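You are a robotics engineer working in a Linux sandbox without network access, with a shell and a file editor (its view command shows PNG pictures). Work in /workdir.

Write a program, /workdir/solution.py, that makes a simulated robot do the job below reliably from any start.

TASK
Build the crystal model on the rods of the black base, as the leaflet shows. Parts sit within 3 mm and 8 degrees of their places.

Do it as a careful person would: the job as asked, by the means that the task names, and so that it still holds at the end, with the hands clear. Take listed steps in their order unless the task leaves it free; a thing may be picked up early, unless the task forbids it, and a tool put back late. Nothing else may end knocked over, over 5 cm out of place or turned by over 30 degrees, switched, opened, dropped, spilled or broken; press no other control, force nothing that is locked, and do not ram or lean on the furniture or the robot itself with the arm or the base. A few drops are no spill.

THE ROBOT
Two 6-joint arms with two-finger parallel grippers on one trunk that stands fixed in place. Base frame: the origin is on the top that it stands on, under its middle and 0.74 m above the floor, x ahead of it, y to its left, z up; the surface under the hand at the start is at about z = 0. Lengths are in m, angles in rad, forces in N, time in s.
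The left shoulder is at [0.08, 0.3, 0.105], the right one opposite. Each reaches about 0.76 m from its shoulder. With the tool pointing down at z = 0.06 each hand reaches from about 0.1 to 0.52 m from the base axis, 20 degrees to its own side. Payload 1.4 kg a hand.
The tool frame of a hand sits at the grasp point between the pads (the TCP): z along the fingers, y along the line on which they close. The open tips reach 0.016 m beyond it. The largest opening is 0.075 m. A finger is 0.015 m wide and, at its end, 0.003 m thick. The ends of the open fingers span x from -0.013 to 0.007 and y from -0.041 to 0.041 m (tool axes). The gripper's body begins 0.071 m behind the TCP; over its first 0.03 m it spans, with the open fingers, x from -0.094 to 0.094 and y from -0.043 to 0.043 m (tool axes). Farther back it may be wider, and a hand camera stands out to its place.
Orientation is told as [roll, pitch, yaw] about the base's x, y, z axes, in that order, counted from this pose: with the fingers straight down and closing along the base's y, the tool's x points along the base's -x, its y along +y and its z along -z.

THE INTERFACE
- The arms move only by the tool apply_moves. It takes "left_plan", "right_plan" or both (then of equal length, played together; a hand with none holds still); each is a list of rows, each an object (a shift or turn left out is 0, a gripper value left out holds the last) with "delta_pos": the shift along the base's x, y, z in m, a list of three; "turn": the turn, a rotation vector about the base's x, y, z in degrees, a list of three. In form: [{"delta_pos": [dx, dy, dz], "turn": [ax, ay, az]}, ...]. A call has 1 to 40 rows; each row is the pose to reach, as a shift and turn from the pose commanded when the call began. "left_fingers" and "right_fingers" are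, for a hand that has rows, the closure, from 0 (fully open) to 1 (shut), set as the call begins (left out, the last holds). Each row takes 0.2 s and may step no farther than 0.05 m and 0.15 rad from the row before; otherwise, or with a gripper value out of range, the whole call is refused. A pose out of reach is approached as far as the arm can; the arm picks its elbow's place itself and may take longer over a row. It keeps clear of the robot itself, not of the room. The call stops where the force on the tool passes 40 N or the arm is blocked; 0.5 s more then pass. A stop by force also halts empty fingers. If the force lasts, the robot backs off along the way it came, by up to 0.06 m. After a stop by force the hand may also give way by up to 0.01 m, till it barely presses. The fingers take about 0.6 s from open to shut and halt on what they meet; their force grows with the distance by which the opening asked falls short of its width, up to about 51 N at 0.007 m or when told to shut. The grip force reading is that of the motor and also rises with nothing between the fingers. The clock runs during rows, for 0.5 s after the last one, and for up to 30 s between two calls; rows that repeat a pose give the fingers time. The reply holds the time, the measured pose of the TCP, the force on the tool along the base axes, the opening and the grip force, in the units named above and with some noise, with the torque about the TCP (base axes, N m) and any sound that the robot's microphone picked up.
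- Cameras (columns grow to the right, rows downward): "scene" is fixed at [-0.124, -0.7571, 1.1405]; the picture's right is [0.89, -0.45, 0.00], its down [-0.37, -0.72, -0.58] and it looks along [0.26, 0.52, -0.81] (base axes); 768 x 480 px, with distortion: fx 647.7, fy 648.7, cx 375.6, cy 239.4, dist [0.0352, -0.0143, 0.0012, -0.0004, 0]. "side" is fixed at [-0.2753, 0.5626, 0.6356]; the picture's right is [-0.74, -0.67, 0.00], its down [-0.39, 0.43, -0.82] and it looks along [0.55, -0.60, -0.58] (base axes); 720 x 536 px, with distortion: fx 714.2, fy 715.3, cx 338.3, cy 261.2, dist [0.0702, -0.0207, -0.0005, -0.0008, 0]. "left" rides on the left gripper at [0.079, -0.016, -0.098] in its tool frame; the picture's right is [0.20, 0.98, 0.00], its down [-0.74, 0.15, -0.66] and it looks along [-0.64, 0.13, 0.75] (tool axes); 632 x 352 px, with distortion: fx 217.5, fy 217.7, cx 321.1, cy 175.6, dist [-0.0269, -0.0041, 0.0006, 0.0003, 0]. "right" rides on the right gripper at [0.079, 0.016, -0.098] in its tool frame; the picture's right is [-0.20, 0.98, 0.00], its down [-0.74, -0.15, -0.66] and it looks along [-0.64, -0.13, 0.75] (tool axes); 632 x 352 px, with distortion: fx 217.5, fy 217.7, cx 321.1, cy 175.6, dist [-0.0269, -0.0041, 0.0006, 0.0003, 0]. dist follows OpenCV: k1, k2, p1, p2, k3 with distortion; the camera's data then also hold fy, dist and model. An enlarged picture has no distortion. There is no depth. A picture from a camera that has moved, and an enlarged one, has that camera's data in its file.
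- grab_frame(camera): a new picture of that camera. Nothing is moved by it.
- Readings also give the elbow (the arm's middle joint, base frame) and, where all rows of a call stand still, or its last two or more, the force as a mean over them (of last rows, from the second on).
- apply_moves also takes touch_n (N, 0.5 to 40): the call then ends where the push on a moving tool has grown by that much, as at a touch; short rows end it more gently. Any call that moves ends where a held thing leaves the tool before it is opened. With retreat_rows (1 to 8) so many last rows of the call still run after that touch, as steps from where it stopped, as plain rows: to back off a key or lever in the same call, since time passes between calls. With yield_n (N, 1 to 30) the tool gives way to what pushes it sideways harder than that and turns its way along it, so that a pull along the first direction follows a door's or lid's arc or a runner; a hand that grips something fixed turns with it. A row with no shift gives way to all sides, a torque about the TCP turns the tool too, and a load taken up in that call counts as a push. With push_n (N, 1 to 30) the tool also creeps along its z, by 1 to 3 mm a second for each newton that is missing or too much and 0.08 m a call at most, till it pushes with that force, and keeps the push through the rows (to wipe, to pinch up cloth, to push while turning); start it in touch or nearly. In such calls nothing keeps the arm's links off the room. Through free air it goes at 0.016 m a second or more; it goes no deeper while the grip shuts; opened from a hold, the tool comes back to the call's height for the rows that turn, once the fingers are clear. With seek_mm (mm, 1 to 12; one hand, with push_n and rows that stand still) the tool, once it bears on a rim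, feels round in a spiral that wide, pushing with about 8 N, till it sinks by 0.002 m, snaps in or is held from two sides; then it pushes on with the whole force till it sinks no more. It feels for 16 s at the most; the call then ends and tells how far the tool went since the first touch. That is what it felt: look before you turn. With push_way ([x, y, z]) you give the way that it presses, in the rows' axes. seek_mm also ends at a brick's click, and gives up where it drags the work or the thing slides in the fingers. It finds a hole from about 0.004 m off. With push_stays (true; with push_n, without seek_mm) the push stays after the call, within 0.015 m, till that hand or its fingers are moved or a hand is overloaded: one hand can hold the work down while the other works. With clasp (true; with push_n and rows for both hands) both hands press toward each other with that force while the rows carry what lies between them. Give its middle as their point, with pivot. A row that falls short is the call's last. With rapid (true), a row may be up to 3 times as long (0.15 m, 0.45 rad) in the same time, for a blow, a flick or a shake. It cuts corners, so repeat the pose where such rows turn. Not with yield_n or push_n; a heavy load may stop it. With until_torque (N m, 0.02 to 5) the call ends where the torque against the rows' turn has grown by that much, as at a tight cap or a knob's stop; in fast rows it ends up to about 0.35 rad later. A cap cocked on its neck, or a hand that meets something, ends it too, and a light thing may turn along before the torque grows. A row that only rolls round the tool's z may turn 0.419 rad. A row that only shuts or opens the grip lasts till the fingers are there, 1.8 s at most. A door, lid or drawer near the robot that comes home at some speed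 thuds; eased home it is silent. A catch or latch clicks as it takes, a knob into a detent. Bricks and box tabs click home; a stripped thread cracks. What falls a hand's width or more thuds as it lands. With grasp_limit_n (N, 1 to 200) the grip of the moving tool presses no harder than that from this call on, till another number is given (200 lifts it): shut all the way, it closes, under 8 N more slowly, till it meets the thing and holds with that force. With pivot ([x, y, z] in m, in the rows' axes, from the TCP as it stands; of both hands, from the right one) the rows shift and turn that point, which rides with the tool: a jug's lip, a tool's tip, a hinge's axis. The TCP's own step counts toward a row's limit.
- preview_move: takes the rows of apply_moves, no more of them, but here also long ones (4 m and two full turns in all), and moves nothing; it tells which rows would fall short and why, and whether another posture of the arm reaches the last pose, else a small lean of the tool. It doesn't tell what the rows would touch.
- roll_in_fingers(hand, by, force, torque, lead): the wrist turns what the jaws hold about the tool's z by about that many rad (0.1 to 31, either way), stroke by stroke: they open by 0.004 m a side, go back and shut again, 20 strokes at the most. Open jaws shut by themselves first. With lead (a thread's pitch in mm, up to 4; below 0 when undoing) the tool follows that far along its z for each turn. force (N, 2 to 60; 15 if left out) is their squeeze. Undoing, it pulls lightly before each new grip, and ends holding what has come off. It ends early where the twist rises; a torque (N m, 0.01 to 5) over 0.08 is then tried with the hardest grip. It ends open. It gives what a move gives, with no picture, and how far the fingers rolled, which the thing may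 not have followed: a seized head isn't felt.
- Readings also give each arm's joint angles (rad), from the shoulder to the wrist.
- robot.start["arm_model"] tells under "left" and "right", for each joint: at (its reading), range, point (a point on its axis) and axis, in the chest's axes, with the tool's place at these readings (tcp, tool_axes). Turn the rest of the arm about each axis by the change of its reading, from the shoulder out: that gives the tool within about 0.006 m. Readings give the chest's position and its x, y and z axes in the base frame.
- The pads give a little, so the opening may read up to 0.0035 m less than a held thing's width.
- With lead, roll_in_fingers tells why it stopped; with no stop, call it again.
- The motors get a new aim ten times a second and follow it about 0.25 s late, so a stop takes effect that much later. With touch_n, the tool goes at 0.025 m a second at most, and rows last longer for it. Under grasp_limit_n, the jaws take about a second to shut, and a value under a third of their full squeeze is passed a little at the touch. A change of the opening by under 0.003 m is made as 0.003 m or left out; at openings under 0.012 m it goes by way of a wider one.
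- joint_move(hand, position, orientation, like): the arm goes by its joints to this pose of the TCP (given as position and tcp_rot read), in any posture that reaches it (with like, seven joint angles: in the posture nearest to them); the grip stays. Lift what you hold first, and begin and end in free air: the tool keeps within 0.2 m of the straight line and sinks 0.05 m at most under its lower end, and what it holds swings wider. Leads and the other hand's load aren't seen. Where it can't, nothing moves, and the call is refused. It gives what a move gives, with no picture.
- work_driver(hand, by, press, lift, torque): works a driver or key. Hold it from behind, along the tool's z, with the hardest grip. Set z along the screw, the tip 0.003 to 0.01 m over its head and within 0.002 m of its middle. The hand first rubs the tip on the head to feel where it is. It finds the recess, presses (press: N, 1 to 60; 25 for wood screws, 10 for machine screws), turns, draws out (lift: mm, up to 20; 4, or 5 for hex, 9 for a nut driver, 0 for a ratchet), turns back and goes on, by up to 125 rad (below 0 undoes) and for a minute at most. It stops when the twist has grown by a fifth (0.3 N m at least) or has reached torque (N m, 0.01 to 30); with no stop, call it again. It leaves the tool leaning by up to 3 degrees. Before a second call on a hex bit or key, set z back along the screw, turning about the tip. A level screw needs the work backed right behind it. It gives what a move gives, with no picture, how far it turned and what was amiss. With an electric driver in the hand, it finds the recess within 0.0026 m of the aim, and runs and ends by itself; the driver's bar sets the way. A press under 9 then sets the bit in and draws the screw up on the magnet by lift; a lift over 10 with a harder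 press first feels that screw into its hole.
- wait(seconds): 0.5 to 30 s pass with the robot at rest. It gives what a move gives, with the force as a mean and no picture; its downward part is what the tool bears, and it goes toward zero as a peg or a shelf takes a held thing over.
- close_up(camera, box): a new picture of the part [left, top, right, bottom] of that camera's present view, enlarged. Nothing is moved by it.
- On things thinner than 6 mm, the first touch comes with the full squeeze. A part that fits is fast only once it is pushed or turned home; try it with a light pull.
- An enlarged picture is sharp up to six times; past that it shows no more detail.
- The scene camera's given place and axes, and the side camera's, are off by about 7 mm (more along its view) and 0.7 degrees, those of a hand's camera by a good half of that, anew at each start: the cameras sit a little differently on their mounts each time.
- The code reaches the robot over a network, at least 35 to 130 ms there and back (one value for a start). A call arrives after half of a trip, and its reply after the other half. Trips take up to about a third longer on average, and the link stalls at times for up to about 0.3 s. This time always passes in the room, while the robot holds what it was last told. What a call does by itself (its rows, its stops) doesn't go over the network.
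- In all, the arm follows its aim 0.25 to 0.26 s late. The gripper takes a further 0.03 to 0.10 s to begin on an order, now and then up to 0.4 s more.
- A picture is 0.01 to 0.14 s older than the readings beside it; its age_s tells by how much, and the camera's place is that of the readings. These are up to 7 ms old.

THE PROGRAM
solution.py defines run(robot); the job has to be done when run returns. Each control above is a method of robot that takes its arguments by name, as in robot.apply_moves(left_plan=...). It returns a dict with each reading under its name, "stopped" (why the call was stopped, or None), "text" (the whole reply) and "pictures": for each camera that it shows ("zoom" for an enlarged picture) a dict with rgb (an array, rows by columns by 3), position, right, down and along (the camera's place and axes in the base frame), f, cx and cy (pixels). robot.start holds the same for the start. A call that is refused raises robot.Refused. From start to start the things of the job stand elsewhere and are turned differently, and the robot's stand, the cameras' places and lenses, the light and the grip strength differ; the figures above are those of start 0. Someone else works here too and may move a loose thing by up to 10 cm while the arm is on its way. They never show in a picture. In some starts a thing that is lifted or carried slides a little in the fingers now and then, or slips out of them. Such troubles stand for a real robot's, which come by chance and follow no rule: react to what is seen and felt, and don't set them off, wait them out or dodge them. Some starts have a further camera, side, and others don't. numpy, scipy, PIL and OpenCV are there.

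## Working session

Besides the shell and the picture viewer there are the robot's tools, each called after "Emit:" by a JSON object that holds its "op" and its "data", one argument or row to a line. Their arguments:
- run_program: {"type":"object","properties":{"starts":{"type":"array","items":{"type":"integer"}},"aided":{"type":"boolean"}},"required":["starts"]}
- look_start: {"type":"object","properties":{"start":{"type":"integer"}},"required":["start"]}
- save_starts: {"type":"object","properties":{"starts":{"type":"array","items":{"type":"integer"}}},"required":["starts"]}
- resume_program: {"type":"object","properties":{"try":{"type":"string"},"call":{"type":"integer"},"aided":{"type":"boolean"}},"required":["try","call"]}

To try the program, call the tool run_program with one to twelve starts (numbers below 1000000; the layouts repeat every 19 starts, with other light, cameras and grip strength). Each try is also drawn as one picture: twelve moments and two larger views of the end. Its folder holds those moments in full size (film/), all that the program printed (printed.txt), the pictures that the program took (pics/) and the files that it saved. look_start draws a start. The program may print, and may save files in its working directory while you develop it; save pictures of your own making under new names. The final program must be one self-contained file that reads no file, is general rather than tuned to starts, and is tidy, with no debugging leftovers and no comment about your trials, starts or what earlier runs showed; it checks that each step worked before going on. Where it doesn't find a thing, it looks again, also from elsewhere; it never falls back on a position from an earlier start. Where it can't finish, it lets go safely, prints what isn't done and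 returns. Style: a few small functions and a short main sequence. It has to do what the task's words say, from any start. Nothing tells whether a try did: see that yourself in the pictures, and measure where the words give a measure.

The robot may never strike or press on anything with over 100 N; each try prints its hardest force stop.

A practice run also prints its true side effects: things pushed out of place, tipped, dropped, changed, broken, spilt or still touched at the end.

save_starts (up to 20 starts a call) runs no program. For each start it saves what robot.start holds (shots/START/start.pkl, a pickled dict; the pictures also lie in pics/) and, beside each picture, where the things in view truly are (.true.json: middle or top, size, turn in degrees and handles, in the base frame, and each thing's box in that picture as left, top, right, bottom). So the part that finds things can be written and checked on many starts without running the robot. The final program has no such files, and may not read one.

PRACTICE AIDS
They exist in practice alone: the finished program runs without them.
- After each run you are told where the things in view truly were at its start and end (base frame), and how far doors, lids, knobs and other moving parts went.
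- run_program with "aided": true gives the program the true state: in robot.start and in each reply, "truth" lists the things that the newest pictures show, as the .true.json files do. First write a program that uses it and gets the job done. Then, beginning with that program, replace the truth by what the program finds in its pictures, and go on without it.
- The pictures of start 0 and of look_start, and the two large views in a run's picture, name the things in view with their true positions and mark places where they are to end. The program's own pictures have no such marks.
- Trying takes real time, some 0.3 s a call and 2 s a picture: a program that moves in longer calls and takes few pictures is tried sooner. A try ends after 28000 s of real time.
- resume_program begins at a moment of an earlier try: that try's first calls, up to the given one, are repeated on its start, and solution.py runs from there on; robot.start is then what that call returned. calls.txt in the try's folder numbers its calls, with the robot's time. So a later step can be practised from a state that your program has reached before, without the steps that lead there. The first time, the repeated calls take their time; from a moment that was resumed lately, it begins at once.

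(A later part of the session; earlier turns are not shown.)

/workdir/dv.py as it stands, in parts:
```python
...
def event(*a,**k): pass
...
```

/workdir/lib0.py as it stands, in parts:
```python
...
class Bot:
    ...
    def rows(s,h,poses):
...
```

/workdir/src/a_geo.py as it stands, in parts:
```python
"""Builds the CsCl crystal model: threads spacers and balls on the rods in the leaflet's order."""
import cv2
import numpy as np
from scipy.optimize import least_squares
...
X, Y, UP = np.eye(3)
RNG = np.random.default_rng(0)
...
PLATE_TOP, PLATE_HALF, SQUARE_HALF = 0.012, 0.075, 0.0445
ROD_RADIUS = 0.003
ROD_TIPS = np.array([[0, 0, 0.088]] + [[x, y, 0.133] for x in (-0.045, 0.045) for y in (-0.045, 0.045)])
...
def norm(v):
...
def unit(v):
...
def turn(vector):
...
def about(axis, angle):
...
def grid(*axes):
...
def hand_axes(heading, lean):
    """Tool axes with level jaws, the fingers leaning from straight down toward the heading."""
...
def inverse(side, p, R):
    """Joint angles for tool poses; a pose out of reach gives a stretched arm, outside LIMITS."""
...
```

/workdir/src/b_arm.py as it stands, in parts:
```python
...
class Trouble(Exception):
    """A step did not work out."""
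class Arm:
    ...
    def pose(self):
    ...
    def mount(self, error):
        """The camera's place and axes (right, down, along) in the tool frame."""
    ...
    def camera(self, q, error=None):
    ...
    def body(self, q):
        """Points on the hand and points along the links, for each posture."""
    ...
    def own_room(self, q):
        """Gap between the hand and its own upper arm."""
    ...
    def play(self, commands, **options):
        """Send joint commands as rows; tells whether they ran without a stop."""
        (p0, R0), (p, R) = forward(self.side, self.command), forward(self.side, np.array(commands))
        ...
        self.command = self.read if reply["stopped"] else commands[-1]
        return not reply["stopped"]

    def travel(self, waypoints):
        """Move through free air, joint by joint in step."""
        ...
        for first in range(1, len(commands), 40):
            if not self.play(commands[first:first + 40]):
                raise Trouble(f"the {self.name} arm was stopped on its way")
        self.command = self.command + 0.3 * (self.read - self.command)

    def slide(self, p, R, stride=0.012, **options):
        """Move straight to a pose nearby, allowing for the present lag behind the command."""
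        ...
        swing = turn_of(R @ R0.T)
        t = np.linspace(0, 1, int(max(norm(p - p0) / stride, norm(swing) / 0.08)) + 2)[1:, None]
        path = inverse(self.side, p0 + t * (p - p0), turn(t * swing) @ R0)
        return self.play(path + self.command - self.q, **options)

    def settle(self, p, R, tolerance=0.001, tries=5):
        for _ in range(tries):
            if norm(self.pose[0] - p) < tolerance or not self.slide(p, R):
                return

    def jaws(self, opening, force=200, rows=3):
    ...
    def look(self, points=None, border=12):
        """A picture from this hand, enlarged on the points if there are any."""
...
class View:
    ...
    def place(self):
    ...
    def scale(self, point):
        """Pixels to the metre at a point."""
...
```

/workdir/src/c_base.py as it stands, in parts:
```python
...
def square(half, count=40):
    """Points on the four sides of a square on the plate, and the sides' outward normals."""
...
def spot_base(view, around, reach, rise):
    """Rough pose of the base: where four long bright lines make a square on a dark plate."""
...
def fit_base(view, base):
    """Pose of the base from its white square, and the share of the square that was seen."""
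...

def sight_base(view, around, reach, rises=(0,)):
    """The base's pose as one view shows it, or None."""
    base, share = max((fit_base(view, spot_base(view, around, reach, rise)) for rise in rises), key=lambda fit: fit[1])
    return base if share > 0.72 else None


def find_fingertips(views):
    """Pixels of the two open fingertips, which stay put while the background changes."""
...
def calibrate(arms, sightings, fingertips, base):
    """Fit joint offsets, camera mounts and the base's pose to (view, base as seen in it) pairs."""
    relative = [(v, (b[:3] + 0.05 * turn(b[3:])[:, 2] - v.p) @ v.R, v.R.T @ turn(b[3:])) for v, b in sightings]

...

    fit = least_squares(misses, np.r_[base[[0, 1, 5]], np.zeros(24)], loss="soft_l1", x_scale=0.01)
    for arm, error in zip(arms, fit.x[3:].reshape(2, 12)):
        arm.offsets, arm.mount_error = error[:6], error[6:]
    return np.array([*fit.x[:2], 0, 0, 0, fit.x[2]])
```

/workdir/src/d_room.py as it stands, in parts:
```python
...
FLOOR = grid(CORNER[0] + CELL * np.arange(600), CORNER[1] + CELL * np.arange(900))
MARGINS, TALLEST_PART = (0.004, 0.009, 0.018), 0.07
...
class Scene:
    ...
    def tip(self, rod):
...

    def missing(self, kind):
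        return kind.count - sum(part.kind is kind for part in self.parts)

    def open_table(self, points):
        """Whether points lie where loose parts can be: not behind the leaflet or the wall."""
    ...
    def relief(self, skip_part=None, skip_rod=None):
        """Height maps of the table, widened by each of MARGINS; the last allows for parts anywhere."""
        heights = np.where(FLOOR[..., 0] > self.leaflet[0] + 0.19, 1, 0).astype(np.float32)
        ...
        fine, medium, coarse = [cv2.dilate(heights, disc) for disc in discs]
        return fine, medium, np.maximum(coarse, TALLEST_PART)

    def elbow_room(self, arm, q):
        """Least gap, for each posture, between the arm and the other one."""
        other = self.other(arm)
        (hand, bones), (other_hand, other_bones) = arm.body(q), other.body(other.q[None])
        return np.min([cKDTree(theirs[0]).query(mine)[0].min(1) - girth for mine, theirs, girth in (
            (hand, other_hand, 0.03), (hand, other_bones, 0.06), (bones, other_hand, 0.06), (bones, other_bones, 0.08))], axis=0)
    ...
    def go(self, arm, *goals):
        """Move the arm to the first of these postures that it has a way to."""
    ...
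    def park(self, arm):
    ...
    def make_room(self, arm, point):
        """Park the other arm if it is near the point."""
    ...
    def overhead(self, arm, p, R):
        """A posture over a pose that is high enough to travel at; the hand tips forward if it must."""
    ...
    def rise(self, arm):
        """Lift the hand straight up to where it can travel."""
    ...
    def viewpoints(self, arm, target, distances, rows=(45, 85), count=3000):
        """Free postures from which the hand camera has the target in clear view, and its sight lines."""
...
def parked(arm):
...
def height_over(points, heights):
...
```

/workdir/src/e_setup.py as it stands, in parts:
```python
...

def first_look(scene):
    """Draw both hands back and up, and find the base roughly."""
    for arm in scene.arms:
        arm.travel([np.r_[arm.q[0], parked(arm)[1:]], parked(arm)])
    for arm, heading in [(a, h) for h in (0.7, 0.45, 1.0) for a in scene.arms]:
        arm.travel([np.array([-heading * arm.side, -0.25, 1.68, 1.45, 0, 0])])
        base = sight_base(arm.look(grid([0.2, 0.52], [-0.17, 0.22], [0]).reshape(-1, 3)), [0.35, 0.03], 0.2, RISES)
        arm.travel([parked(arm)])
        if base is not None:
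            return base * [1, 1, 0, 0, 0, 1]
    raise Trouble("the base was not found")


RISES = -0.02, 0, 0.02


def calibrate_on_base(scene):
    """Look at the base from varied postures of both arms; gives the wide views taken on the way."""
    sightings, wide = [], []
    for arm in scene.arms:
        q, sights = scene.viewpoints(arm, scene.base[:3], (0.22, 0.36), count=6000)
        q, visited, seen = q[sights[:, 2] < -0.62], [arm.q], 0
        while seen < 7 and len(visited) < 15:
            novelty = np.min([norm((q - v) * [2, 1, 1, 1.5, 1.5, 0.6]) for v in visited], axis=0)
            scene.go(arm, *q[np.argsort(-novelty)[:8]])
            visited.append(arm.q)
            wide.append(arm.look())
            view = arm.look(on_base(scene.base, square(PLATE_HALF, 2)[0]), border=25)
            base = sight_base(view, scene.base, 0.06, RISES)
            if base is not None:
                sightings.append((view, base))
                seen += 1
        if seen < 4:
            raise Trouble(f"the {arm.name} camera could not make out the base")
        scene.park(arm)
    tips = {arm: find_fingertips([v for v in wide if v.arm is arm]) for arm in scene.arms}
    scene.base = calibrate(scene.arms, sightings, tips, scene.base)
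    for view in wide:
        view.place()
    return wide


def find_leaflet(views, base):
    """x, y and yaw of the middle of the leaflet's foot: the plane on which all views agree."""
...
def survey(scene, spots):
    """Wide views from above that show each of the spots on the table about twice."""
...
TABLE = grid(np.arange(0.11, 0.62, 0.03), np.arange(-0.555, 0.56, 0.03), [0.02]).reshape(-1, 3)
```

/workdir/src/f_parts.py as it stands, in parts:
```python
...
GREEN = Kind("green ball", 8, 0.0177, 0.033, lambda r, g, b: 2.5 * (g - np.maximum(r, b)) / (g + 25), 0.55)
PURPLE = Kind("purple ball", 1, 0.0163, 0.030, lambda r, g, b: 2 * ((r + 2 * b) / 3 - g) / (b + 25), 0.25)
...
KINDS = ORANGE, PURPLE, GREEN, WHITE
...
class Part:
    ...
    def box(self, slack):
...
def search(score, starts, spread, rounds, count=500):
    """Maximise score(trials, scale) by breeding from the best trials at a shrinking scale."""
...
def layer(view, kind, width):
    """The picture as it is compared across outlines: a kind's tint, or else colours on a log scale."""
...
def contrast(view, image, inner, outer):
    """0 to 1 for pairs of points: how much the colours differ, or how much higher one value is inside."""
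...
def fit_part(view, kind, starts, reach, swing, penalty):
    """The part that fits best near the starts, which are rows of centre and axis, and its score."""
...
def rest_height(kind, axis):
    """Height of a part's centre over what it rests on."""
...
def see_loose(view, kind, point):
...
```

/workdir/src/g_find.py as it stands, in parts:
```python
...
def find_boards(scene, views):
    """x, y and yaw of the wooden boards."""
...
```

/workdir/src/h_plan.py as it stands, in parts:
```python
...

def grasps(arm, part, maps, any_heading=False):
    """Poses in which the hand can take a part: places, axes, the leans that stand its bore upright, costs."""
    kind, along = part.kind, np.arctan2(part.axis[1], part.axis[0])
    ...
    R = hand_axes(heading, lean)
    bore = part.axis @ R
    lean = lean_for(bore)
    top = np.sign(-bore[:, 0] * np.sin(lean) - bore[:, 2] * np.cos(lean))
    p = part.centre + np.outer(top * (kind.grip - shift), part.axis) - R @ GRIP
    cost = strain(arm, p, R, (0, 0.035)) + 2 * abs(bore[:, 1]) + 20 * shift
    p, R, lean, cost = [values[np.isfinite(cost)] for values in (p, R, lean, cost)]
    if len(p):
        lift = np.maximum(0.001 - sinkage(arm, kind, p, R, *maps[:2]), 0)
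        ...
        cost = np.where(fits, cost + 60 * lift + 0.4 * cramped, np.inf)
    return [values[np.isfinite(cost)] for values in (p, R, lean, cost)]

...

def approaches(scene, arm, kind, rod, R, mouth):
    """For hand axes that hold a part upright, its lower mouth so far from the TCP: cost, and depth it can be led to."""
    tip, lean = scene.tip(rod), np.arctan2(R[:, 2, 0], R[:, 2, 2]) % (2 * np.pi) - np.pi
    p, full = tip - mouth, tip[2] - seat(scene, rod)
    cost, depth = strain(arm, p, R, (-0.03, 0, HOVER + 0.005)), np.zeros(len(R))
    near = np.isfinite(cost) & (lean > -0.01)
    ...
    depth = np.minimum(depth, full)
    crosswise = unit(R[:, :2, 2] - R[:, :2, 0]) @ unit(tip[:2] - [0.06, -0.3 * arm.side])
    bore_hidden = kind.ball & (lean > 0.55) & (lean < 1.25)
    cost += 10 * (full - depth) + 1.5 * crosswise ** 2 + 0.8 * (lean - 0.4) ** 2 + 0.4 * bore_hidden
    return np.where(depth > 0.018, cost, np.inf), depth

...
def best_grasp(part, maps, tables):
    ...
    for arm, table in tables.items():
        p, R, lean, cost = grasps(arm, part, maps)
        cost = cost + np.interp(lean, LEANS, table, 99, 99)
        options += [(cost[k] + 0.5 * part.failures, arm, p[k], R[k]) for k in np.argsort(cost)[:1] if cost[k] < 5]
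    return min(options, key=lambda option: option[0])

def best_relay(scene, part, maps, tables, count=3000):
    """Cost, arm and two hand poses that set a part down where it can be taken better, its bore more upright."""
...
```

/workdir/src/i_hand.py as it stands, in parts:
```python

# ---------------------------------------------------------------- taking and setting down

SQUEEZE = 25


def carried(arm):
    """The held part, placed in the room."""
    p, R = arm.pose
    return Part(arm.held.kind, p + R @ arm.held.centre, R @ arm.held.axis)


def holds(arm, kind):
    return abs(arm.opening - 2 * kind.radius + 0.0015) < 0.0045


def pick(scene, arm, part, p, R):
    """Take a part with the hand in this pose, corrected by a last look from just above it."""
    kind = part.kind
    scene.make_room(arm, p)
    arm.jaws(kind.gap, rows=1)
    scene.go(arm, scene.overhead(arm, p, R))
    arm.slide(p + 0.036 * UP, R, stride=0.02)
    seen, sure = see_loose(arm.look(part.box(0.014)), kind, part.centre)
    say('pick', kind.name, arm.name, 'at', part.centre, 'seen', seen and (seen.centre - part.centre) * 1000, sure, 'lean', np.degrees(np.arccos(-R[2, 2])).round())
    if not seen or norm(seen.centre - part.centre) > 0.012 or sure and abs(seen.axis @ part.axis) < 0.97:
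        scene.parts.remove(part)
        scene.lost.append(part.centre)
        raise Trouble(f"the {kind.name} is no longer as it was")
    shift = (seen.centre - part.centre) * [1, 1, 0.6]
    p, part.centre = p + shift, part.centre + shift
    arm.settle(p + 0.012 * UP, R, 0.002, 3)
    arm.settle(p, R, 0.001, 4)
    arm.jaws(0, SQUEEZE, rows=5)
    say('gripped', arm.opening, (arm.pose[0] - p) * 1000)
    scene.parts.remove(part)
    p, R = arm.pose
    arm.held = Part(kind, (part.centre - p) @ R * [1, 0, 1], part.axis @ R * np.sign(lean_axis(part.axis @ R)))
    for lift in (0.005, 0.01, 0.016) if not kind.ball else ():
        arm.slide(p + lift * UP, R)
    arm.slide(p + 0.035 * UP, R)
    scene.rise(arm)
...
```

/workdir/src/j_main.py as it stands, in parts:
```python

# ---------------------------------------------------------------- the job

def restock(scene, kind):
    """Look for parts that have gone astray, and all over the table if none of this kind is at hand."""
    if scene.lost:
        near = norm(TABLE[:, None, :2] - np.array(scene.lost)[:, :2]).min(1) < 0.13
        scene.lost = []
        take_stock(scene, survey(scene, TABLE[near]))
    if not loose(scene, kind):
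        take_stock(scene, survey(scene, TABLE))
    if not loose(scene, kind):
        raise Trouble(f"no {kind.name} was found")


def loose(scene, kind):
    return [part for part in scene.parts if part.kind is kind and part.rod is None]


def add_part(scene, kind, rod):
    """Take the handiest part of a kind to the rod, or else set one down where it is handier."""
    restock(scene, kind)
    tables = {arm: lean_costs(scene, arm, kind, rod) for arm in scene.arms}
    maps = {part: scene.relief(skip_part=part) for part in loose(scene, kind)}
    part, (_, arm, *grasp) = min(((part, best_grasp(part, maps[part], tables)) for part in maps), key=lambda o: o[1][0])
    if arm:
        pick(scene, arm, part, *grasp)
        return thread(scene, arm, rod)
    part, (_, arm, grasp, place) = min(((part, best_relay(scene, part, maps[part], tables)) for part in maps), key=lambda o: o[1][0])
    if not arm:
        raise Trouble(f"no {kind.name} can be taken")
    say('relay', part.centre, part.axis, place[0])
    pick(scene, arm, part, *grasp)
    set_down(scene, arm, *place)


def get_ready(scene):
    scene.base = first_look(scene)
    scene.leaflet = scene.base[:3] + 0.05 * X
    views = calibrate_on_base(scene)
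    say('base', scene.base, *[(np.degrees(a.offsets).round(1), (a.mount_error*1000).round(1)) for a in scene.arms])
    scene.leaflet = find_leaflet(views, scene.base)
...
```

View /workdir/v/a.png

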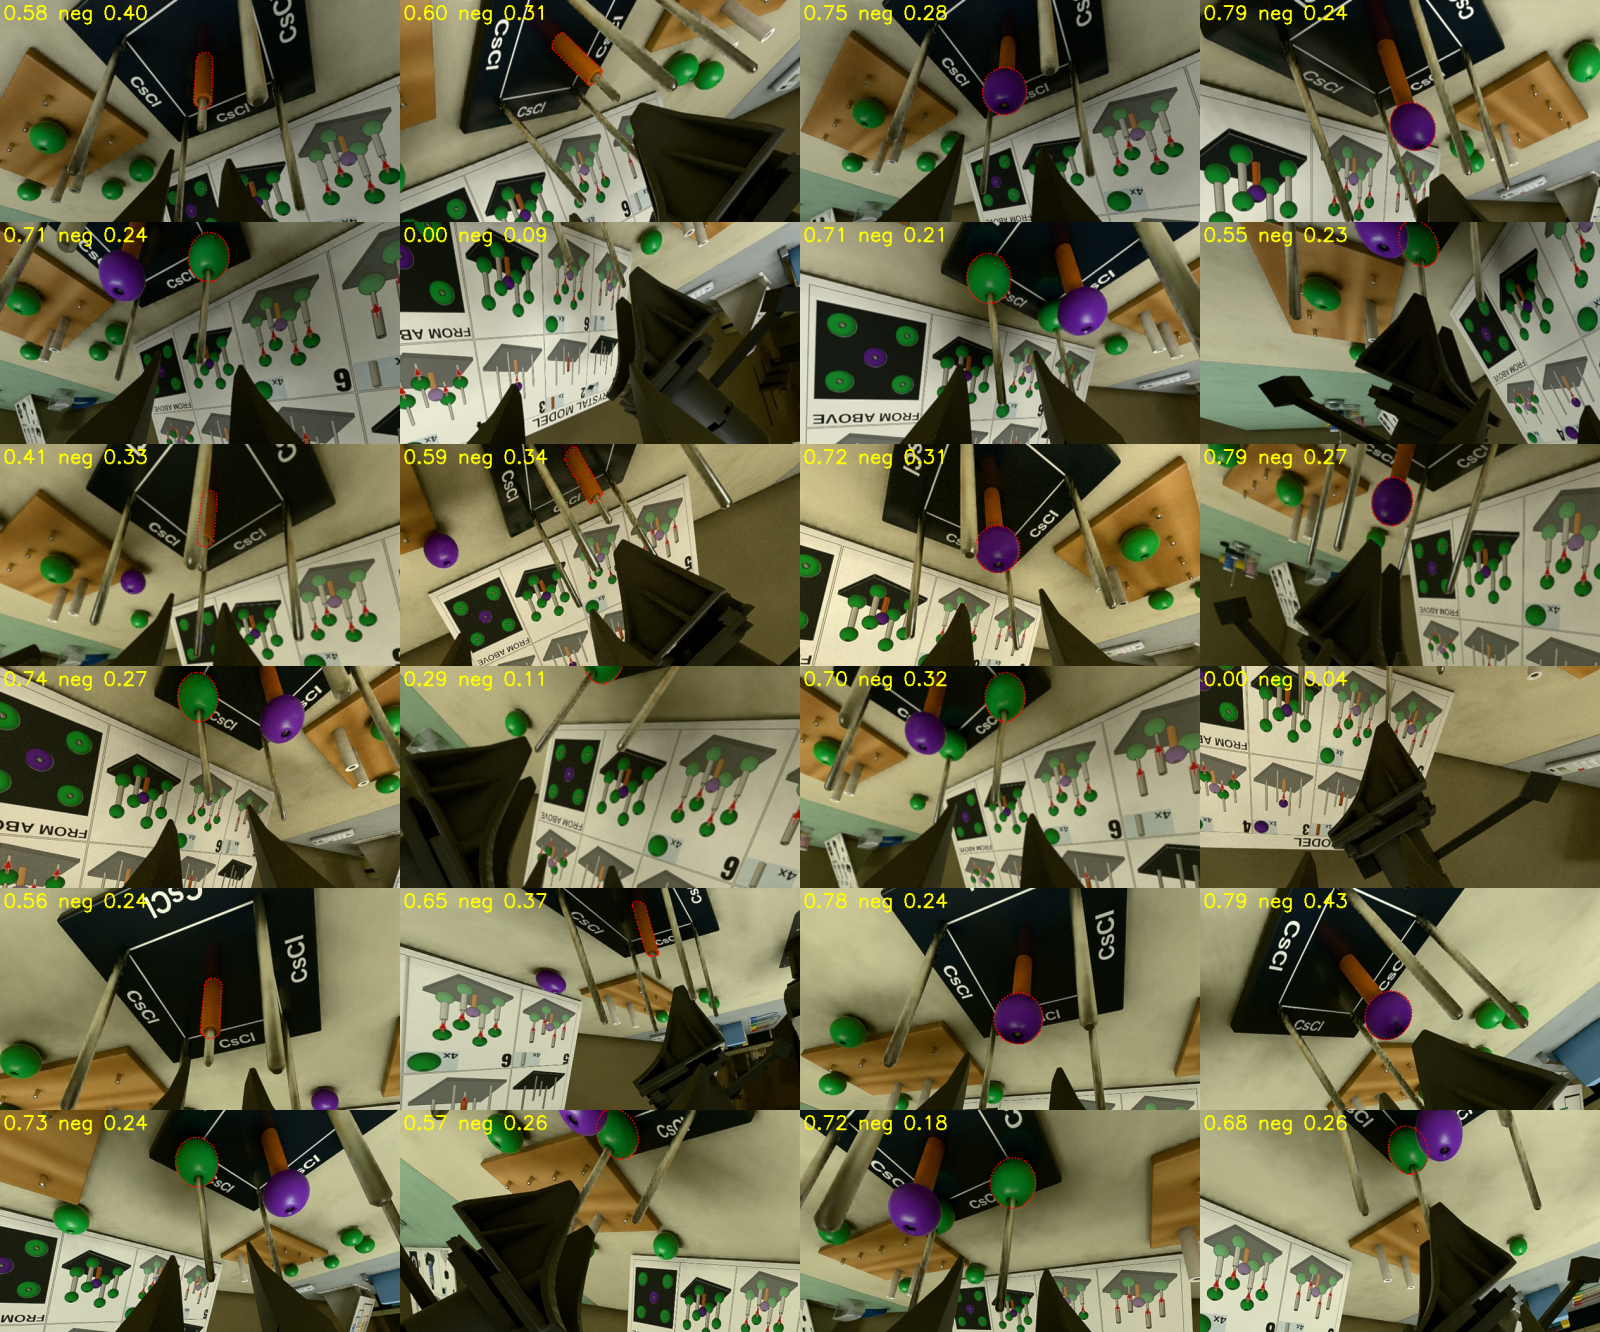

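```bash
cd /workdir && cp -r src old/src_010 && python3 - <<'E'
import re
def sub(f,a,b,n=1):
    s=open('src/'+f).read(); assert s.count(a)>=1,(f,a); open('src/'+f,'w').write(s.replace(a,b) if n==0 else s.replace(a,b,n))

# ---- arm: stops raise
sub('b_arm.py','''        """Send joint commands as rows; tells whether they ran without a stop."""''','''        """Send joint commands as rows."""''')
sub('b_arm.py','''        return not reply["stopped"]
''','''        if reply["stopped"]:
            raise Trouble(f"the {self.name} arm stopped: {reply['stopped']}")
''')
sub('b_arm.py','''            if not self.play(commands[first:first + 40]):
                raise Trouble(f"the {self.name} arm was stopped on its way")
''','''            self.play(commands[first:first + 40])
''')
sub('b_arm.py','''        return self.play(path + self.command - self.q, **options)''','''        self.play(path + self.command - self.q, **options)''')
sub('b_arm.py','''            if norm(self.pose[0] - p) < tolerance or not self.slide(p, R):
                return
''','''            if norm(self.pose[0] - p) > tolerance:
                self.slide(p, R)
''')
sub('b_arm.py','''        t = np.linspace(0, 1, int(max(norm(p - p0) / stride, norm(swing) / 0.08)) + 2)[1:, None]''','''        t = np.linspace(0, 1, min(int(max(norm(p - p0) / stride, norm(swing) / 0.08)) + 2, 41))[1:, None]''')

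# ---- calibration reports its worst misfit
sub('c_base.py','''    """Fit joint offsets, camera mounts and the base's pose to (view, base as seen in it) pairs."""''','''    """Fit joint offsets and camera mounts to (view, base as seen in it) pairs; gives the base's pose."""''')
sub('c_base.py','''    for arm, error in zip(arms, fit.x[3:].reshape(2, 12)):
''','''    say('misfit mm', (norm(fit.fun[32:].reshape(-1, 6)[:, :3]) / 0.8).round(1))
    if norm(fit.fun[32:].reshape(-1, 6)[:, :3]).max() > 0.008 * 800:
        raise Trouble("the views of the base do not agree")
    for arm, error in zip(arms, fit.x[3:].reshape(2, 12)):
''')
sub('c_base.py','''def sight_base(view, around, reach, rises=(0,)):
    """The base's pose as one view shows it, or None."""
    base, share = max((fit_base(view, spot_base(view, around, reach, rise)) for rise in rises), key=lambda fit: fit[1])
    return base if share > 0.72 else None
''','''def sight_base(arm, around, reach, rises=(-0.02, 0, 0.02), least=0.72):
    """Look for the base within reach of a place: the view, and the pose that it shows or None."""
    view = arm.look(square(0.06 + 0.6 * reach, 2)[0] + [*around[:2], 0], border=20)
    base, share = max((fit_base(view, spot_base(view, around, reach, rise)) for rise in rises), key=lambda fit: fit[1])
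    say('sight base', arm.name, reach, base, round(share, 2))
    return view, base if share > least else None
''')

# ---- room
sub('d_room.py','''        return fine, medium, np.maximum(coarse, TALLEST_PART)
''','''        if all(part.rod is None for part in self.parts):
            coarse = np.maximum(coarse, ROD_TIPS[1, 2] * (norm(FLOOR - self.base[:2]) < 0.15))
        return fine, medium, np.maximum(coarse, TALLEST_PART)
''')
sub('d_room.py','''the last allows for parts anywhere."""''','''the last allows for things being moved."""''')
sub('d_room.py','''    def elbow_room(self, arm, q):
        """Least gap, for each posture, between the arm and the other one."""
        other = self.other(arm)
        (hand, bones), (other_hand, other_bones) = arm.body(q), other.body(other.q[None])
        return np.min([cKDTree(theirs[0]).query(mine)[0].min(1) - girth for mine, theirs, girth in (''','''    def elbow_room(self, arm, q, ahead=()):
        """Least gap, for each posture, between the arm and the other one, now and in the postures ahead of it."""
        other = self.other(arm)
        (hand, bones), (other_hand, other_bones) = arm.body(q), other.body(np.array([other.q, *ahead]))
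        return np.min([cKDTree(np.vstack(theirs)).query(mine)[0].min(1) - girth for mine, theirs, girth in (''')
sub('d_room.py','''    def missing(self, kind):''','''    def loose(self, kind):
        return [part for part in self.parts if part.kind is kind and part.rod is None]

    def stack(self, rod):
        return [part for part in self.parts if part.rod == rod]

    def seat(self, rod):
        """Height of what is on the rod so far."""
        return PLATE_TOP + sum(2 * part.kind.half for part in self.stack(rod))

    def in_line(self, rod, sights):
        """0 to 1 for each line of sight to a rod: how nearly another rod lines up with it."""
        others = np.array([self.tip(k) for k in range(5) if k != rod]) - self.tip(rod)
        return np.maximum(1 - abs(unit(np.cross(sights, UP)) @ others.T).min(1) / 0.02, 0)

    def missing(self, kind):''')

# ---- setup
s=open('src/e_setup.py').read()
a=s.index('def first_look'); b=s.index('def find_leaflet')
s=s[:a]+'''def first_look(scene):
    """Find the base roughly, from high over the shoulders."""
    for arm, heading in [(a, h) for h in (0.7, 0.45, 1.0) for a in scene.arms]:
        arm.travel([np.array([-heading * arm.side, -0.25, 1.68, 1.45, 0, 0])])
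        _, base = sight_base(arm, [0.35, 0.03], 0.2)
        arm.travel([parked(arm)])
        if base is not None:
            return base * [1, 1, 0, 0, 0, 1]
    raise Trouble("the base was not found")


def circle_base(scene, arm, wide):
    """Sightings of the base from varied postures of an arm; a wide view from each posture is added to wide."""
    sightings, visited = [], [arm.q]
    while len(sightings) < 7 and len(visited) < 15:
        q, sights = scene.viewpoints(arm, scene.base[:3], (0.22, 0.36), count=6000)
        q = q[sights[:, 2] < -0.62]
        novelty = np.min([norm((q - v) * [2, 1, 1, 1.5, 1.5, 0.6]) for v in visited], axis=0)
        scene.go(arm, *q[np.argsort(-novelty)[:8]])
        visited.append(arm.q)
        wide.append(arm.look())
        for reach in 0.05, 0.15:
            view, base = sight_base(arm, scene.base, reach)
            if base is not None:
                scene.base = base * [1, 1, 0, 0, 0, 1]
                sightings.append((view, base))
                break
    scene.park(arm)
    if len(sightings) < 4:
        raise Trouble(f"the {arm.name} camera could not make out the base")
    return sightings


def calibrate_on_base(scene):
    """Calibrate both arms and place the base; gives the wide views taken on the way."""
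    for arm in scene.arms:
        arm.travel([np.r_[arm.q[0], parked(arm)[1:]], parked(arm)])
    scene.base, wide = first_look(scene), []
    scene.leaflet = scene.base[:3] + 0.05 * X
    sightings = [sighting for arm in scene.arms for sighting in circle_base(scene, arm, wide)]
    tips = {arm: find_fingertips([v for v in wide if v.arm is arm]) for arm in scene.arms}
    scene.base = calibrate(scene.arms, sightings, tips, scene.base)
    for view in wide:
        view.place()
    return wide


def relocate_base(scene, arm):
    """Look whether the base still stands where it did, and follow it with what is on its rods if not."""
    scene.park(scene.other(arm))
    for _ in range(4):
        q, sights = scene.viewpoints(arm, scene.base[:3], (0.24, 0.36))
        scene.go(arm, *q[np.argsort(sights[:, 2] + 0.3 * RNG.random(len(q)))[:8]])
        _, base = sight_base(arm, scene.base, 0.12, rises=[0], least=0.4)
        if base is not None and norm(base[2:5] * [10, 1, 1]) < 0.1:
            if norm((base - scene.base)[[0, 1, 5]] * [1, 1, 0.06]) > 0.004:
                scene.base = base * [1, 1, 0, 0, 0, 1]
                for part in scene.parts:
                    if part.rod is not None:
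                        part.centre[:2] = scene.tip(part.rod)[:2]
            return


'''+s[b:]
open('src/e_setup.py','w').write(s)
E
grep -n "seat(" src/*.py
```

```text
src/d_room.py:35:    def seat(self, rod):
src/h_plan.py:50:def seat(scene, rod):
src/h_plan.py:58:    p, full = tip - mouth, tip[2] - seat(scene, rod)
src/i_hand.py:173:    say('thread', kind.name, rod, 'cost', cost.min().round(2), 'heading', np.degrees(HEADINGS[cost.argmin()]).round(), 'depth', depth.round(3), 'of', (tip[2] - seat(scene, rod)).round(3))
src/i_hand.py:202:    part = Part(kind, np.r_[scene.tip(rod)[:2], seat(scene, rod) + kind.half])
```

```bash
cd /workdir && python3 - <<'E'
s=open('src/h_plan.py').read()
a=s.index('def seat(scene'); b=s.index('def approaches')
s=s[:a]+s[b:]
s=s.replace("tip[2] - seat(scene, rod)","tip[2] - scene.seat(rod)")
s=s.replace('''    tip, lean = scene.tip(rod), np.arctan2(R[:, 2, 0], R[:, 2, 2]) % (2 * np.pi) - np.pi
''','''    tip, lean = scene.tip(rod), np.arctan2(R[:, 2, 0], R[:, 2, 2]) % (2 * np.pi) - np.pi
    sight = R @ (GRIP - arm.mount(arm.mount_error)[0])
''')
s=s.replace('''    crosswise = unit(R[:, :2, 2] - R[:, :2, 0]) @ unit(tip[:2] - [0.06, -0.3 * arm.side])
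    bore_hidden = kind.ball & (lean > 0.55) & (lean < 1.25)
    cost += 10 * (full - depth) + 1.5 * crosswise ** 2 + 0.8 * (lean - 0.4) ** 2 + 0.4 * bore_hidden
''','''    crosswise = unit(sight[:, :2]) @ unit(tip[:2] - [0.06, -0.3 * arm.side])
    cost += 10 * (full - depth) + 1.5 * crosswise ** 2 + 0.8 * (lean - 0.4) ** 2 + 0.3 * scene.in_line(rod, sight)
''')
s=s.replace('''def grasps(arm, part, maps, any_heading=False):
    """Poses in which the hand can take a part: places, axes, the leans that stand its bore upright, costs."""''','''def grasps(arm, part, maps, any_heading=False):
    """Poses in which the hand can take a part: places, axes and costs."""''')
s=s.replace('''    bore = part.axis @ R
    lean = lean_for(bore)
    top = np.sign(-bore[:, 0] * np.sin(lean) - bore[:, 2] * np.cos(lean))
    p = part.centre + np.outer(top * (kind.grip - shift), part.axis) - R @ GRIP
    cost = strain(arm, p, R, (0, 0.035)) + 2 * abs(bore[:, 1]) + 20 * shift
    p, R, lean, cost = [values[np.isfinite(cost)] for values in (p, R, lean, cost)]
''','''    bore = upward(part.axis @ R)
    p = part.centre + (R @ (bore * (kind.grip - shift)[:, None] - GRIP)[..., None])[..., 0]
    cost = strain(arm, p, R, (0, 0.035)) + 2 * abs(bore[:, 1]) + 20 * shift
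    p, R, cost = [values[np.isfinite(cost)] for values in (p, R, cost)]
''')
s=s.replace('''    return [values[np.isfinite(cost)] for values in (p, R, lean, cost)]''','''    return [values[np.isfinite(cost)] for values in (p, R, cost)]''')
s=s.replace('''def grasps(arm''','''def upward(axis):
    """A bore's direction in the tool frame, pointing to the end that will be on top."""
    lean = lean_for(axis)
    return axis * np.sign(-axis[..., 0] * np.sin(lean) - axis[..., 2] * np.cos(lean))[..., None]


def grasps(arm''')
s=s.replace('''        p, R, lean, cost = grasps(arm, part, maps)
        cost = cost + np.interp(lean, LEANS, table, 99, 99)
''','''        p, R, cost = grasps(arm, part, maps)
        cost = cost + np.interp(lean_for(part.axis @ R), LEANS, table, 99, 99)
''')
a=s.index('def best_relay')
s=s[:a]+'''def best_place(scene, arm, part, holds, maps, tables, count=3000):
    """Cost, and the hand's poses before and after, to move a part to where it can be taken well."""
    kind, ring = part.kind, 0.03 * about(UP, np.arange(12) * np.pi / 6)[:, 0]
    spots = TABLE[scene.open_table(TABLE) & (abs(TABLE[:, 1]) < 0.48) & (TABLE[:, 0] > 0.19)] * [1, 1, 0]
    spots = spots[height_over(spots[:, None] + np.vstack([ring, [0, 0, 0]]), maps[1]).min(1) == 0]
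    k = RNG.integers(len(holds[0]), size=count)
    p, R, cost = [values[k] for values in holds]
    lean = lean_for(part.axis @ R)
    if kind.ball:
        lean = np.clip(lean, *RNG.uniform([-0.6, 0], [0, 0.8], (count, 2)).T)
    else:
        lean += RNG.integers(-1, 2, count) * np.pi / 2
    S = hand_axes(RNG.choice(HEADINGS, count), lean)
    axis, offset = [(S @ (v[..., None, :] @ R).swapaxes(1, 2))[..., 0] for v in (part.axis, p - part.centre)]
    centre = spots[RNG.integers(len(spots), size=count)] + np.outer(rest_height(kind, axis), UP)
    cost += strain(arm, centre + offset, S, (0, 0.035)) + 2 * kind.ball * np.arccos(np.minimum(abs(axis[:, 2]), 1))
    k = np.flatnonzero(np.isfinite(cost))
    k = k[sinkage(arm, kind, (centre + offset)[k], S[k], *maps[:2]) > -0.001]
    k = k[arm.own_room(inverse(arm.side, (centre + offset)[k], S[k])) > 0]
    options = [(np.inf, None, None)]
    for k in k[np.argsort(cost[k] + RNG.exponential(0.3, len(k)))[:25]]:
        after = best_grasp(Part(kind, centre[k], axis[k] * np.sign(axis[k, 2] + 1e-9)), maps, tables)[0]
        options.append((cost[k] + min(after, 8), (p[k], R[k]), (centre[k] + offset[k], S[k])))
    return min(options, key=lambda option: option[0])


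def best_relay(scene, part, maps, tables):
    """Cost, arm and hand pose of the best way to take a part that has to be set down again first."""
    options = [(np.inf, None, None, None)]
    for arm in scene.arms:
        holds = grasps(arm, part, maps, any_heading=True)
        cost, grasp, _ = best_place(scene, arm, part, holds, maps, tables) if len(holds[0]) else (np.inf, None, None)
        options += [(cost + 0.5 * part.failures, arm, *grasp)] if grasp else []
    return min(options, key=lambda option: option[0])
'''
open('src/h_plan.py','w').write(s)

open('src/i_hand.py','w').write('''

# ---------------------------------------------------------------- taking and setting down

SQUEEZE, LOOSE_GRIP = 25, 6


def carried(arm):
    """The held part, placed in the room."""
    p, R = arm.pose
    return Part(arm.held.kind, p + R @ arm.held.centre, R @ arm.held.axis)


def holds_part(arm):
    return abs(arm.opening - 2 * arm.held.kind.radius + 0.0015) < 0.0045


def pick(scene, arm, part, p, R):
    """Take a part with the hand in this pose, corrected by a last look from just above it."""
    kind = part.kind
    part.failures += 1
    scene.make_room(arm, p)
    arm.jaws(kind.gap, rows=1)
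    scene.go(arm, scene.overhead(arm, p, R))
    arm.slide(p + 0.036 * UP, R, stride=0.02)
    seen, sure = see_loose(arm.look(part.box(0.014)), kind, part.centre)
    say('pick', kind.name, arm.name, 'at', part.centre, part.axis, 'seen', seen and (seen.centre - part.centre) * 1000, sure, 'lean', np.degrees(np.arccos(-R[2, 2])).round())
    scene.parts.remove(part)
    scene.lost.append(part.centre)
    if not seen or norm(seen.centre - part.centre) > 0.012 or sure and abs(seen.axis @ part.axis) < 0.97:
        raise Trouble(f"the {kind.name} is no longer as it was")
    shift = (seen.centre - part.centre) * [1, 1, 0.6]
    p, centre = p + shift, part.centre + shift
    arm.settle(p + 0.012 * UP, R, 0.002, 3)
    arm.settle(p, R, 0.001, 4)
    arm.jaws(0, SQUEEZE, rows=5)
    say('gripped', arm.opening, (arm.pose[0] - p) * 1000)
    p, R = arm.pose
    arm.held = Part(kind, (centre - p) @ R * [1, 0, 1], upward(part.axis @ R))
    scene.lost.pop()
    for lift in [0.035] if kind.ball else [0.005, 0.01, 0.016, 0.035]:
        arm.slide(p + lift * UP, R)
    scene.rise(arm)
    if not holds_part(arm):
        raise Trouble(f"the {kind.name} is not in the fingers")


def sink(arm, p, R, step, give):
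    """Lower the hand to p in short steps, or until it has fallen short of them by give."""
    short = 0
    while arm.pose[0][2] > p[2] + 0.001 and short < give:
        height = arm.pose[0][2]
        arm.slide(np.r_[p[:2], height - step], R)
        short = max(0, short + arm.pose[0][2] - height + step)
        say('   sink', (arm.pose[0] - p) * 1000, 'short', round(short * 1000, 1), PX.last[arm.name + '_ft_force'])


def let_go(scene, arm):
    """Open the fingers and lift the hand clear."""
    kind, arm.held = arm.held.kind, None
    arm.jaws(kind.gap, rows=2)
    p, R = arm.pose
    arm.slide(p + 0.02 * UP, R)
    scene.rise(arm)


def set_down(scene, arm, p, R):
    """Put the held part on the table and see how it has come to rest."""
    scene.make_room(arm, p)
    scene.go(arm, scene.overhead(arm, p, R))
    arm.settle(p + 0.014 * UP, R, 0.003)
    sink(arm, p - 0.003 * UP, R, 0.003, 0.013)
    part = carried(arm)
    scene.lost.append(part.centre)
    let_go(scene, arm)
    seen = inspect(scene, part.kind, part.centre, 2)
    say('set down', part.centre, part.axis, seen and (seen.centre, seen.axis))
    if seen:
        scene.lost.pop()
        scene.parts.append(seen)


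# ---------------------------------------------------------------- threading

def fit_tip(view, guess):
    """Where the tip of an upright rod shows near the guess, and how clearly."""
    sight = unit(guess - view.p)
    side, angle = unit(np.cross(sight, UP)), np.linspace(0.3, np.pi - 0.3, 10)[:, None]
    hand, drop = grid([-1, 1], np.linspace(0.001, 0.023, 12)).reshape(-1, 2).T[..., None]
    normals = np.vstack([np.cos(angle) * side + np.sin(angle) * np.cross(side, sight), hand * side])
    shape = ROD_RADIUS * (normals - UP) - np.vstack([0 * angle, drop]) * UP

    def score(tips, scale):
        width = max(0.0012 * scale, 0.0003, 0.8 / view.scale(guess))
        colours, points = layer(view, None, width * view.scale(guess)), tips[:, None] + shape
        found = contrast(view, colours, points - width * normals, points + width * normals)
        return found.mean(-1) - 6 * norm(tips - guess) - 30 * abs((tips - guess) @ sight)

    return search(score, guess[None], 0.005, 10)


def fit_held(view, part):
    """Where a held part shows, and how clearly; its distance from the camera is taken as known."""
    sight = unit(part.centre - view.p)
    return fit_part(view, part.kind, np.r_[part.centre, part.axis][None], 0.01, 0.15 * (not part.kind.ball),
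                    lambda centre, axis: 8 * abs((centre - part.centre) @ sight) + 0.2 * abs((axis - part.axis) @ sight))


def gauge(scene, arm, tip):
    """Measure the held part against the rod with both hands' cameras; gives the tip's place for this arm."""
    part, rows, gaps, planes = carried(arm), [], [], []
    for eye in scene.other(arm), arm:
        view = eye.look(np.vstack([part.box(0.01), Part(PURPLE, tip - 0.015 * UP).box(0.004)]))
        (rod, rod_score), (seen, score) = fit_tip(view, tip), fit_held(view, part)
        event('gauge', view=view, tip=tip, part=part, rod=rod, seen=seen, scores=(rod_score, score), eye=eye.name, arm=arm)
        say('   view', eye.name, 'rod', (rod - tip) * 1000, 'part', (seen.centre - part.centre) * 1000, np.round([rod_score, score], 2))
        if rod_score < 0.35 or score < 0.18:
            raise Trouble(f"the rod or the {part.kind.name} is not in sight")
        sight = unit(seen.centre - view.p)
        side = unit(np.cross(sight, UP))
        rows += [10 * side, np.cross(side, sight)]
        gaps += [row @ (seen.centre - rod) for row in rows[-2:]]
        planes.append(np.cross(seen.axis, sight))
    centre, axis = seen.centre - sight * (sight @ (seen.centre - part.centre)), unit(np.cross(*planes))
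    p, R = arm.pose
    arm.held.centre = (centre - p) @ R
    if not part.kind.ball:
        arm.held.axis = axis @ R * np.sign(axis[2])
    return centre - np.linalg.lstsq(np.array(rows), np.array(gaps), rcond=None)[0]


def aligned(arm, R, mouth):
    """The hand pose near the axes R that has the held part upright with its lower mouth at this point."""
    axis = R @ arm.held.axis
    R = turn(unit(np.cross(axis, UP)) * np.arccos(min(axis[2], 1))) @ R
    return mouth + arm.held.kind.half * UP - R @ arm.held.centre, R


def best_approach(scene, arm, rod):
    """Hand axes for threading the held part, and the depth that it can be led to; None if there are none."""
    tip, lean = scene.tip(rod), lean_for(arm.held.axis)
    p, R = map(np.array, zip(*[aligned(arm, hand_axes(heading, lean), tip) for heading in HEADINGS]))
    cost, depth = approaches(scene, arm, arm.held.kind, rod, R, tip - p)
    k = (cost + arm.held.failures * RNG.random(len(cost))).argmin()
    say('approach', arm.held.kind.name, rod, 'cost', cost[k].round(2), 'heading', np.degrees(HEADINGS[k]).round(), 'lean', np.degrees(lean).round(), 'depth', depth[k].round(3), 'of', (tip[2] - scene.seat(rod)).round(3))
    return (R[k], depth[k]) if np.isfinite(cost[k]) else None


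def post_watcher(scene, arm, rod, way):
    """Bring the other hand's camera to where it sees the rod's tip from the side, clear of this arm's way."""
    watcher, target = scene.other(arm), scene.tip(rod) + 0.01 * UP
    q, sights = scene.viewpoints(watcher, target, (0.19, 0.33), rows=(50, 115), count=8000)
    alike = unit(sights[:, :2]) @ unit((target - arm.camera(way[0])[0])[:2])
    cost = 3 * (alike ** 2 + abs(sights[:, 2] + 0.35) + norm(watcher.camera(q)[0] - target)) + 2 * scene.in_line(rod, sights)
    cost += 0.1 * norm(q - watcher.q) + 9 * (scene.elbow_room(watcher, q, way) < 0)
    scene.go(watcher, *q[np.argsort(cost)[:10]])
    say('watcher', len(q), 'cost', np.sort(cost)[:2].round(2), 'elev', np.degrees(np.arcsin(-unit(target - watcher.camera(watcher.q)[0])[2])).round(), 'dist', norm(watcher.camera(watcher.q)[0] - target).round(3))


def line_up(scene, arm, R, tip):
    """Hold the part upright just over the rod until both cameras agree; gives the tip's place for this arm."""
    for _ in range(5):
        arm.settle(*aligned(arm, R, tip + HOVER * UP), 0.0015, 4)
        before, axis = tip - carried(arm).centre, arm.held.axis
        tip = gauge(scene, arm, tip)
        change = tip - carried(arm).centre - before
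        say('gauge', 'change', change * 1000, 'tilt', np.degrees(norm(arm.held.axis - axis)).round(1), 'held', arm.held.centre * 1000)
        if norm(change * [1, 1, 0.3]) < 0.0013 and norm(arm.held.axis - axis) < 0.04:
            break
    return tip


def enter(scene, arm, rod, R):
    """Get the held part's bore over the rod's tip; gives the hand's height where the two meet."""
    tip = scene.tip(rod)
    for _ in range(2):
        tip = line_up(scene, arm, R, tip)
        p, R = aligned(arm, R, tip)
        sink(arm, p - 0.01 * UP, R, 0.003, 0.02)
        if arm.pose[0][2] < p[2] - 0.008:
            return p[2]
        say('MISSED', (arm.pose[0] - p) * 1000)
        event('miss', views=[a.look(carried(arm).box(0.02)) for a in (arm, scene.other(arm))])
        arm.slide(p + HOVER * UP, R)
    raise Trouble(f"the {arm.held.kind.name} would not go on the rod")


def seated(scene, arm, part):
    """Whether a part is seen in its place, by either hand or from further sides."""
    views = []
    while len(views) < 6:
        eyes = [arm, scene.other(arm)][len(views):]
        views.append(eyes[0].look(part.box(0.012)) if eyes else close_look(scene, part.centre, 0.04, views))
        _, score = fit_part(views[-1], part.kind, np.r_[part.centre, UP][None], 0.004, 0,
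                            lambda centre, _: 15 * np.maximum(norm(centre - part.centre) - 0.003, 0))
        say('seated?', len(views), round(score, 2))
        event('seat', view=views[-1], part=part, score=score)
        if score > (0.5 if part.kind.ball else 0.42):
            return True
    return False


def thread(scene, arm, rod, R, depth):
    """Lead the held part down over the rod and leave it there."""
    kind, tip = arm.held.kind, scene.tip(rod)
    p, R = aligned(arm, R, tip)
    scene.make_room(arm, tip)
    scene.go(arm, scene.overhead(arm, p + HOVER * UP, R))
    post_watcher(scene, arm, rod, [inverse(arm.side, p - z * UP, R) for z in (0, depth)])
    if rod == 0 and min(fit_tip(eye.look(Part(PURPLE, tip).box(0.015)), tip)[1] for eye in scene.arms) < 0.4:
        raise Trouble("the rod is not where it was")
    arm.slide(p + (HOVER + 0.004) * UP, R, stride=0.02)
    lowest = enter(scene, arm, rod, R) - depth
    with suppress(Trouble):
        for _ in range(3):
            p, R = arm.pose
            if p[2] > lowest + 0.005:
                arm.slide(np.r_[p[:2], lowest], R, stride=0.007, grasp_limit_n=LOOSE_GRIP)
                say('   lower', ((arm.pose[0] - np.r_[p[:2], lowest]) * 1000), arm.opening, PX.last[arm.name + '_finger_force'], PX.last[arm.name + '_ft_force'])
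    part = Part(kind, np.r_[tip[:2], scene.seat(rod) + kind.half])
    part.rod = rod
    scene.parts.append(part)
    let_go(scene, arm)
    if not seated(scene, arm, part):
        scene.parts.remove(part)
        scene.lost.append(part.centre)
        raise Trouble(f"the {kind.name} is not seen in its place")
    event('done', part=part, scene=scene)
''')

open('src/j_main.py','w').write('''

# ---------------------------------------------------------------- the job

def get_ready(scene):
    """Calibrate, and map the leaflet, the boards and the parts."""
    views = calibrate_on_base(scene)
    say('base', scene.base, *[(np.degrees(a.offsets).round(1), (a.mount_error*1000).round(1)) for a in scene.arms])
    scene.leaflet = find_leaflet(views, scene.base)
    event('cal', scene=scene, views=views)
    views += survey(scene, TABLE)
    scene.boards = find_boards(scene, views)
    event('survey', scene=scene, views=views)
    take_stock(scene, views)
    if any(scene.missing(kind) for kind in KINDS):
        take_stock(scene, survey(scene, TABLE))
    event('stock', scene=scene)


def restock(scene, kind):
    """Look for parts that have gone astray, and all over the table if none of this kind is at hand."""
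    if scene.lost:
        near = norm(TABLE[:, None, :2] - np.array(scene.lost)[:, :2]).min(1) < 0.13
        scene.lost = []
        take_stock(scene, survey(scene, TABLE[near]))
    if not scene.loose(kind):
        take_stock(scene, survey(scene, TABLE))
    if not scene.loose(kind):
        raise Trouble(f"no {kind.name} was found")


def fetch(scene, kind, tables):
    """Take the part of a kind that is handiest for the rod; gives the arm that holds it."""
    restock(scene, kind)
    maps = {part: scene.relief(skip_part=part) for part in scene.loose(kind)}
    for choose in best_grasp, partial(best_relay, scene):
        (_, arm, *grasp), part = min(((choose(part, maps[part], tables), part) for part in maps), key=lambda o: o[0][0])
        if arm:
            pick(scene, arm, part, *grasp)
            return arm
    raise Trouble(f"no {kind.name} can be taken")


def put_aside(scene, arm, tables):
    """Set the held part down where it can be taken again well."""
    hold = [np.array([value]) for value in (*arm.pose, 0.0)]
    _, _, place = best_place(scene, arm, carried(arm), hold, scene.relief(), tables)
    if not place:
        raise Trouble(f"there is no place for the {arm.held.kind.name}")
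    set_down(scene, arm, *place)


def advance(scene, kind, rod):
    """Thread a part of this kind, or else set it down for a better grasp; tells whether it is on the rod."""
    tables = {arm: lean_costs(scene, arm, kind, rod) for arm in scene.arms}
    arm = next((arm for arm in scene.arms if arm.held), None) or fetch(scene, kind, tables)
    approach = best_approach(scene, arm, rod)
    if not approach or arm.held.failures > 1:
        put_aside(scene, arm, tables)
        return False
    arm.held.failures += 1
    thread(scene, arm, rod, *approach)
    return True


def recover(scene):
    """After trouble: see what the hands still hold, lift them clear, and check the base if a part would not go on."""
    for arm in scene.arms:
        arm.play([arm.command] * 3)
        if arm.held and not holds_part(arm):
            scene.lost.append(carried(arm).centre)
            arm.held = None
        if not arm.held:
            arm.jaws(GREEN.gap)
        scene.rise(arm)
    for arm in scene.arms:
        if arm.held and arm.held.failures:
            relocate_base(scene, scene.other(arm))


def persist(robot, scene, step, tries):
    """Repeat a step until it tells of success, recovering from trouble in between."""
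    for _ in range(tries):
        try:
            if step():
                return True
        except (Trouble, robot.Refused) as trouble:
            print("Trying again:", trouble)
            say('TROUBLE', trouble)
            with suppress(Trouble, robot.Refused):
                recover(scene)
    return False
''')
s=open('src/a_geo.py').read()
s=s.replace('import cv2\n','from contextlib import suppress\nfrom functools import partial\n\nimport cv2\n')
open('src/a_geo.py','w').write(s)
E
```

```text
(no output)
```

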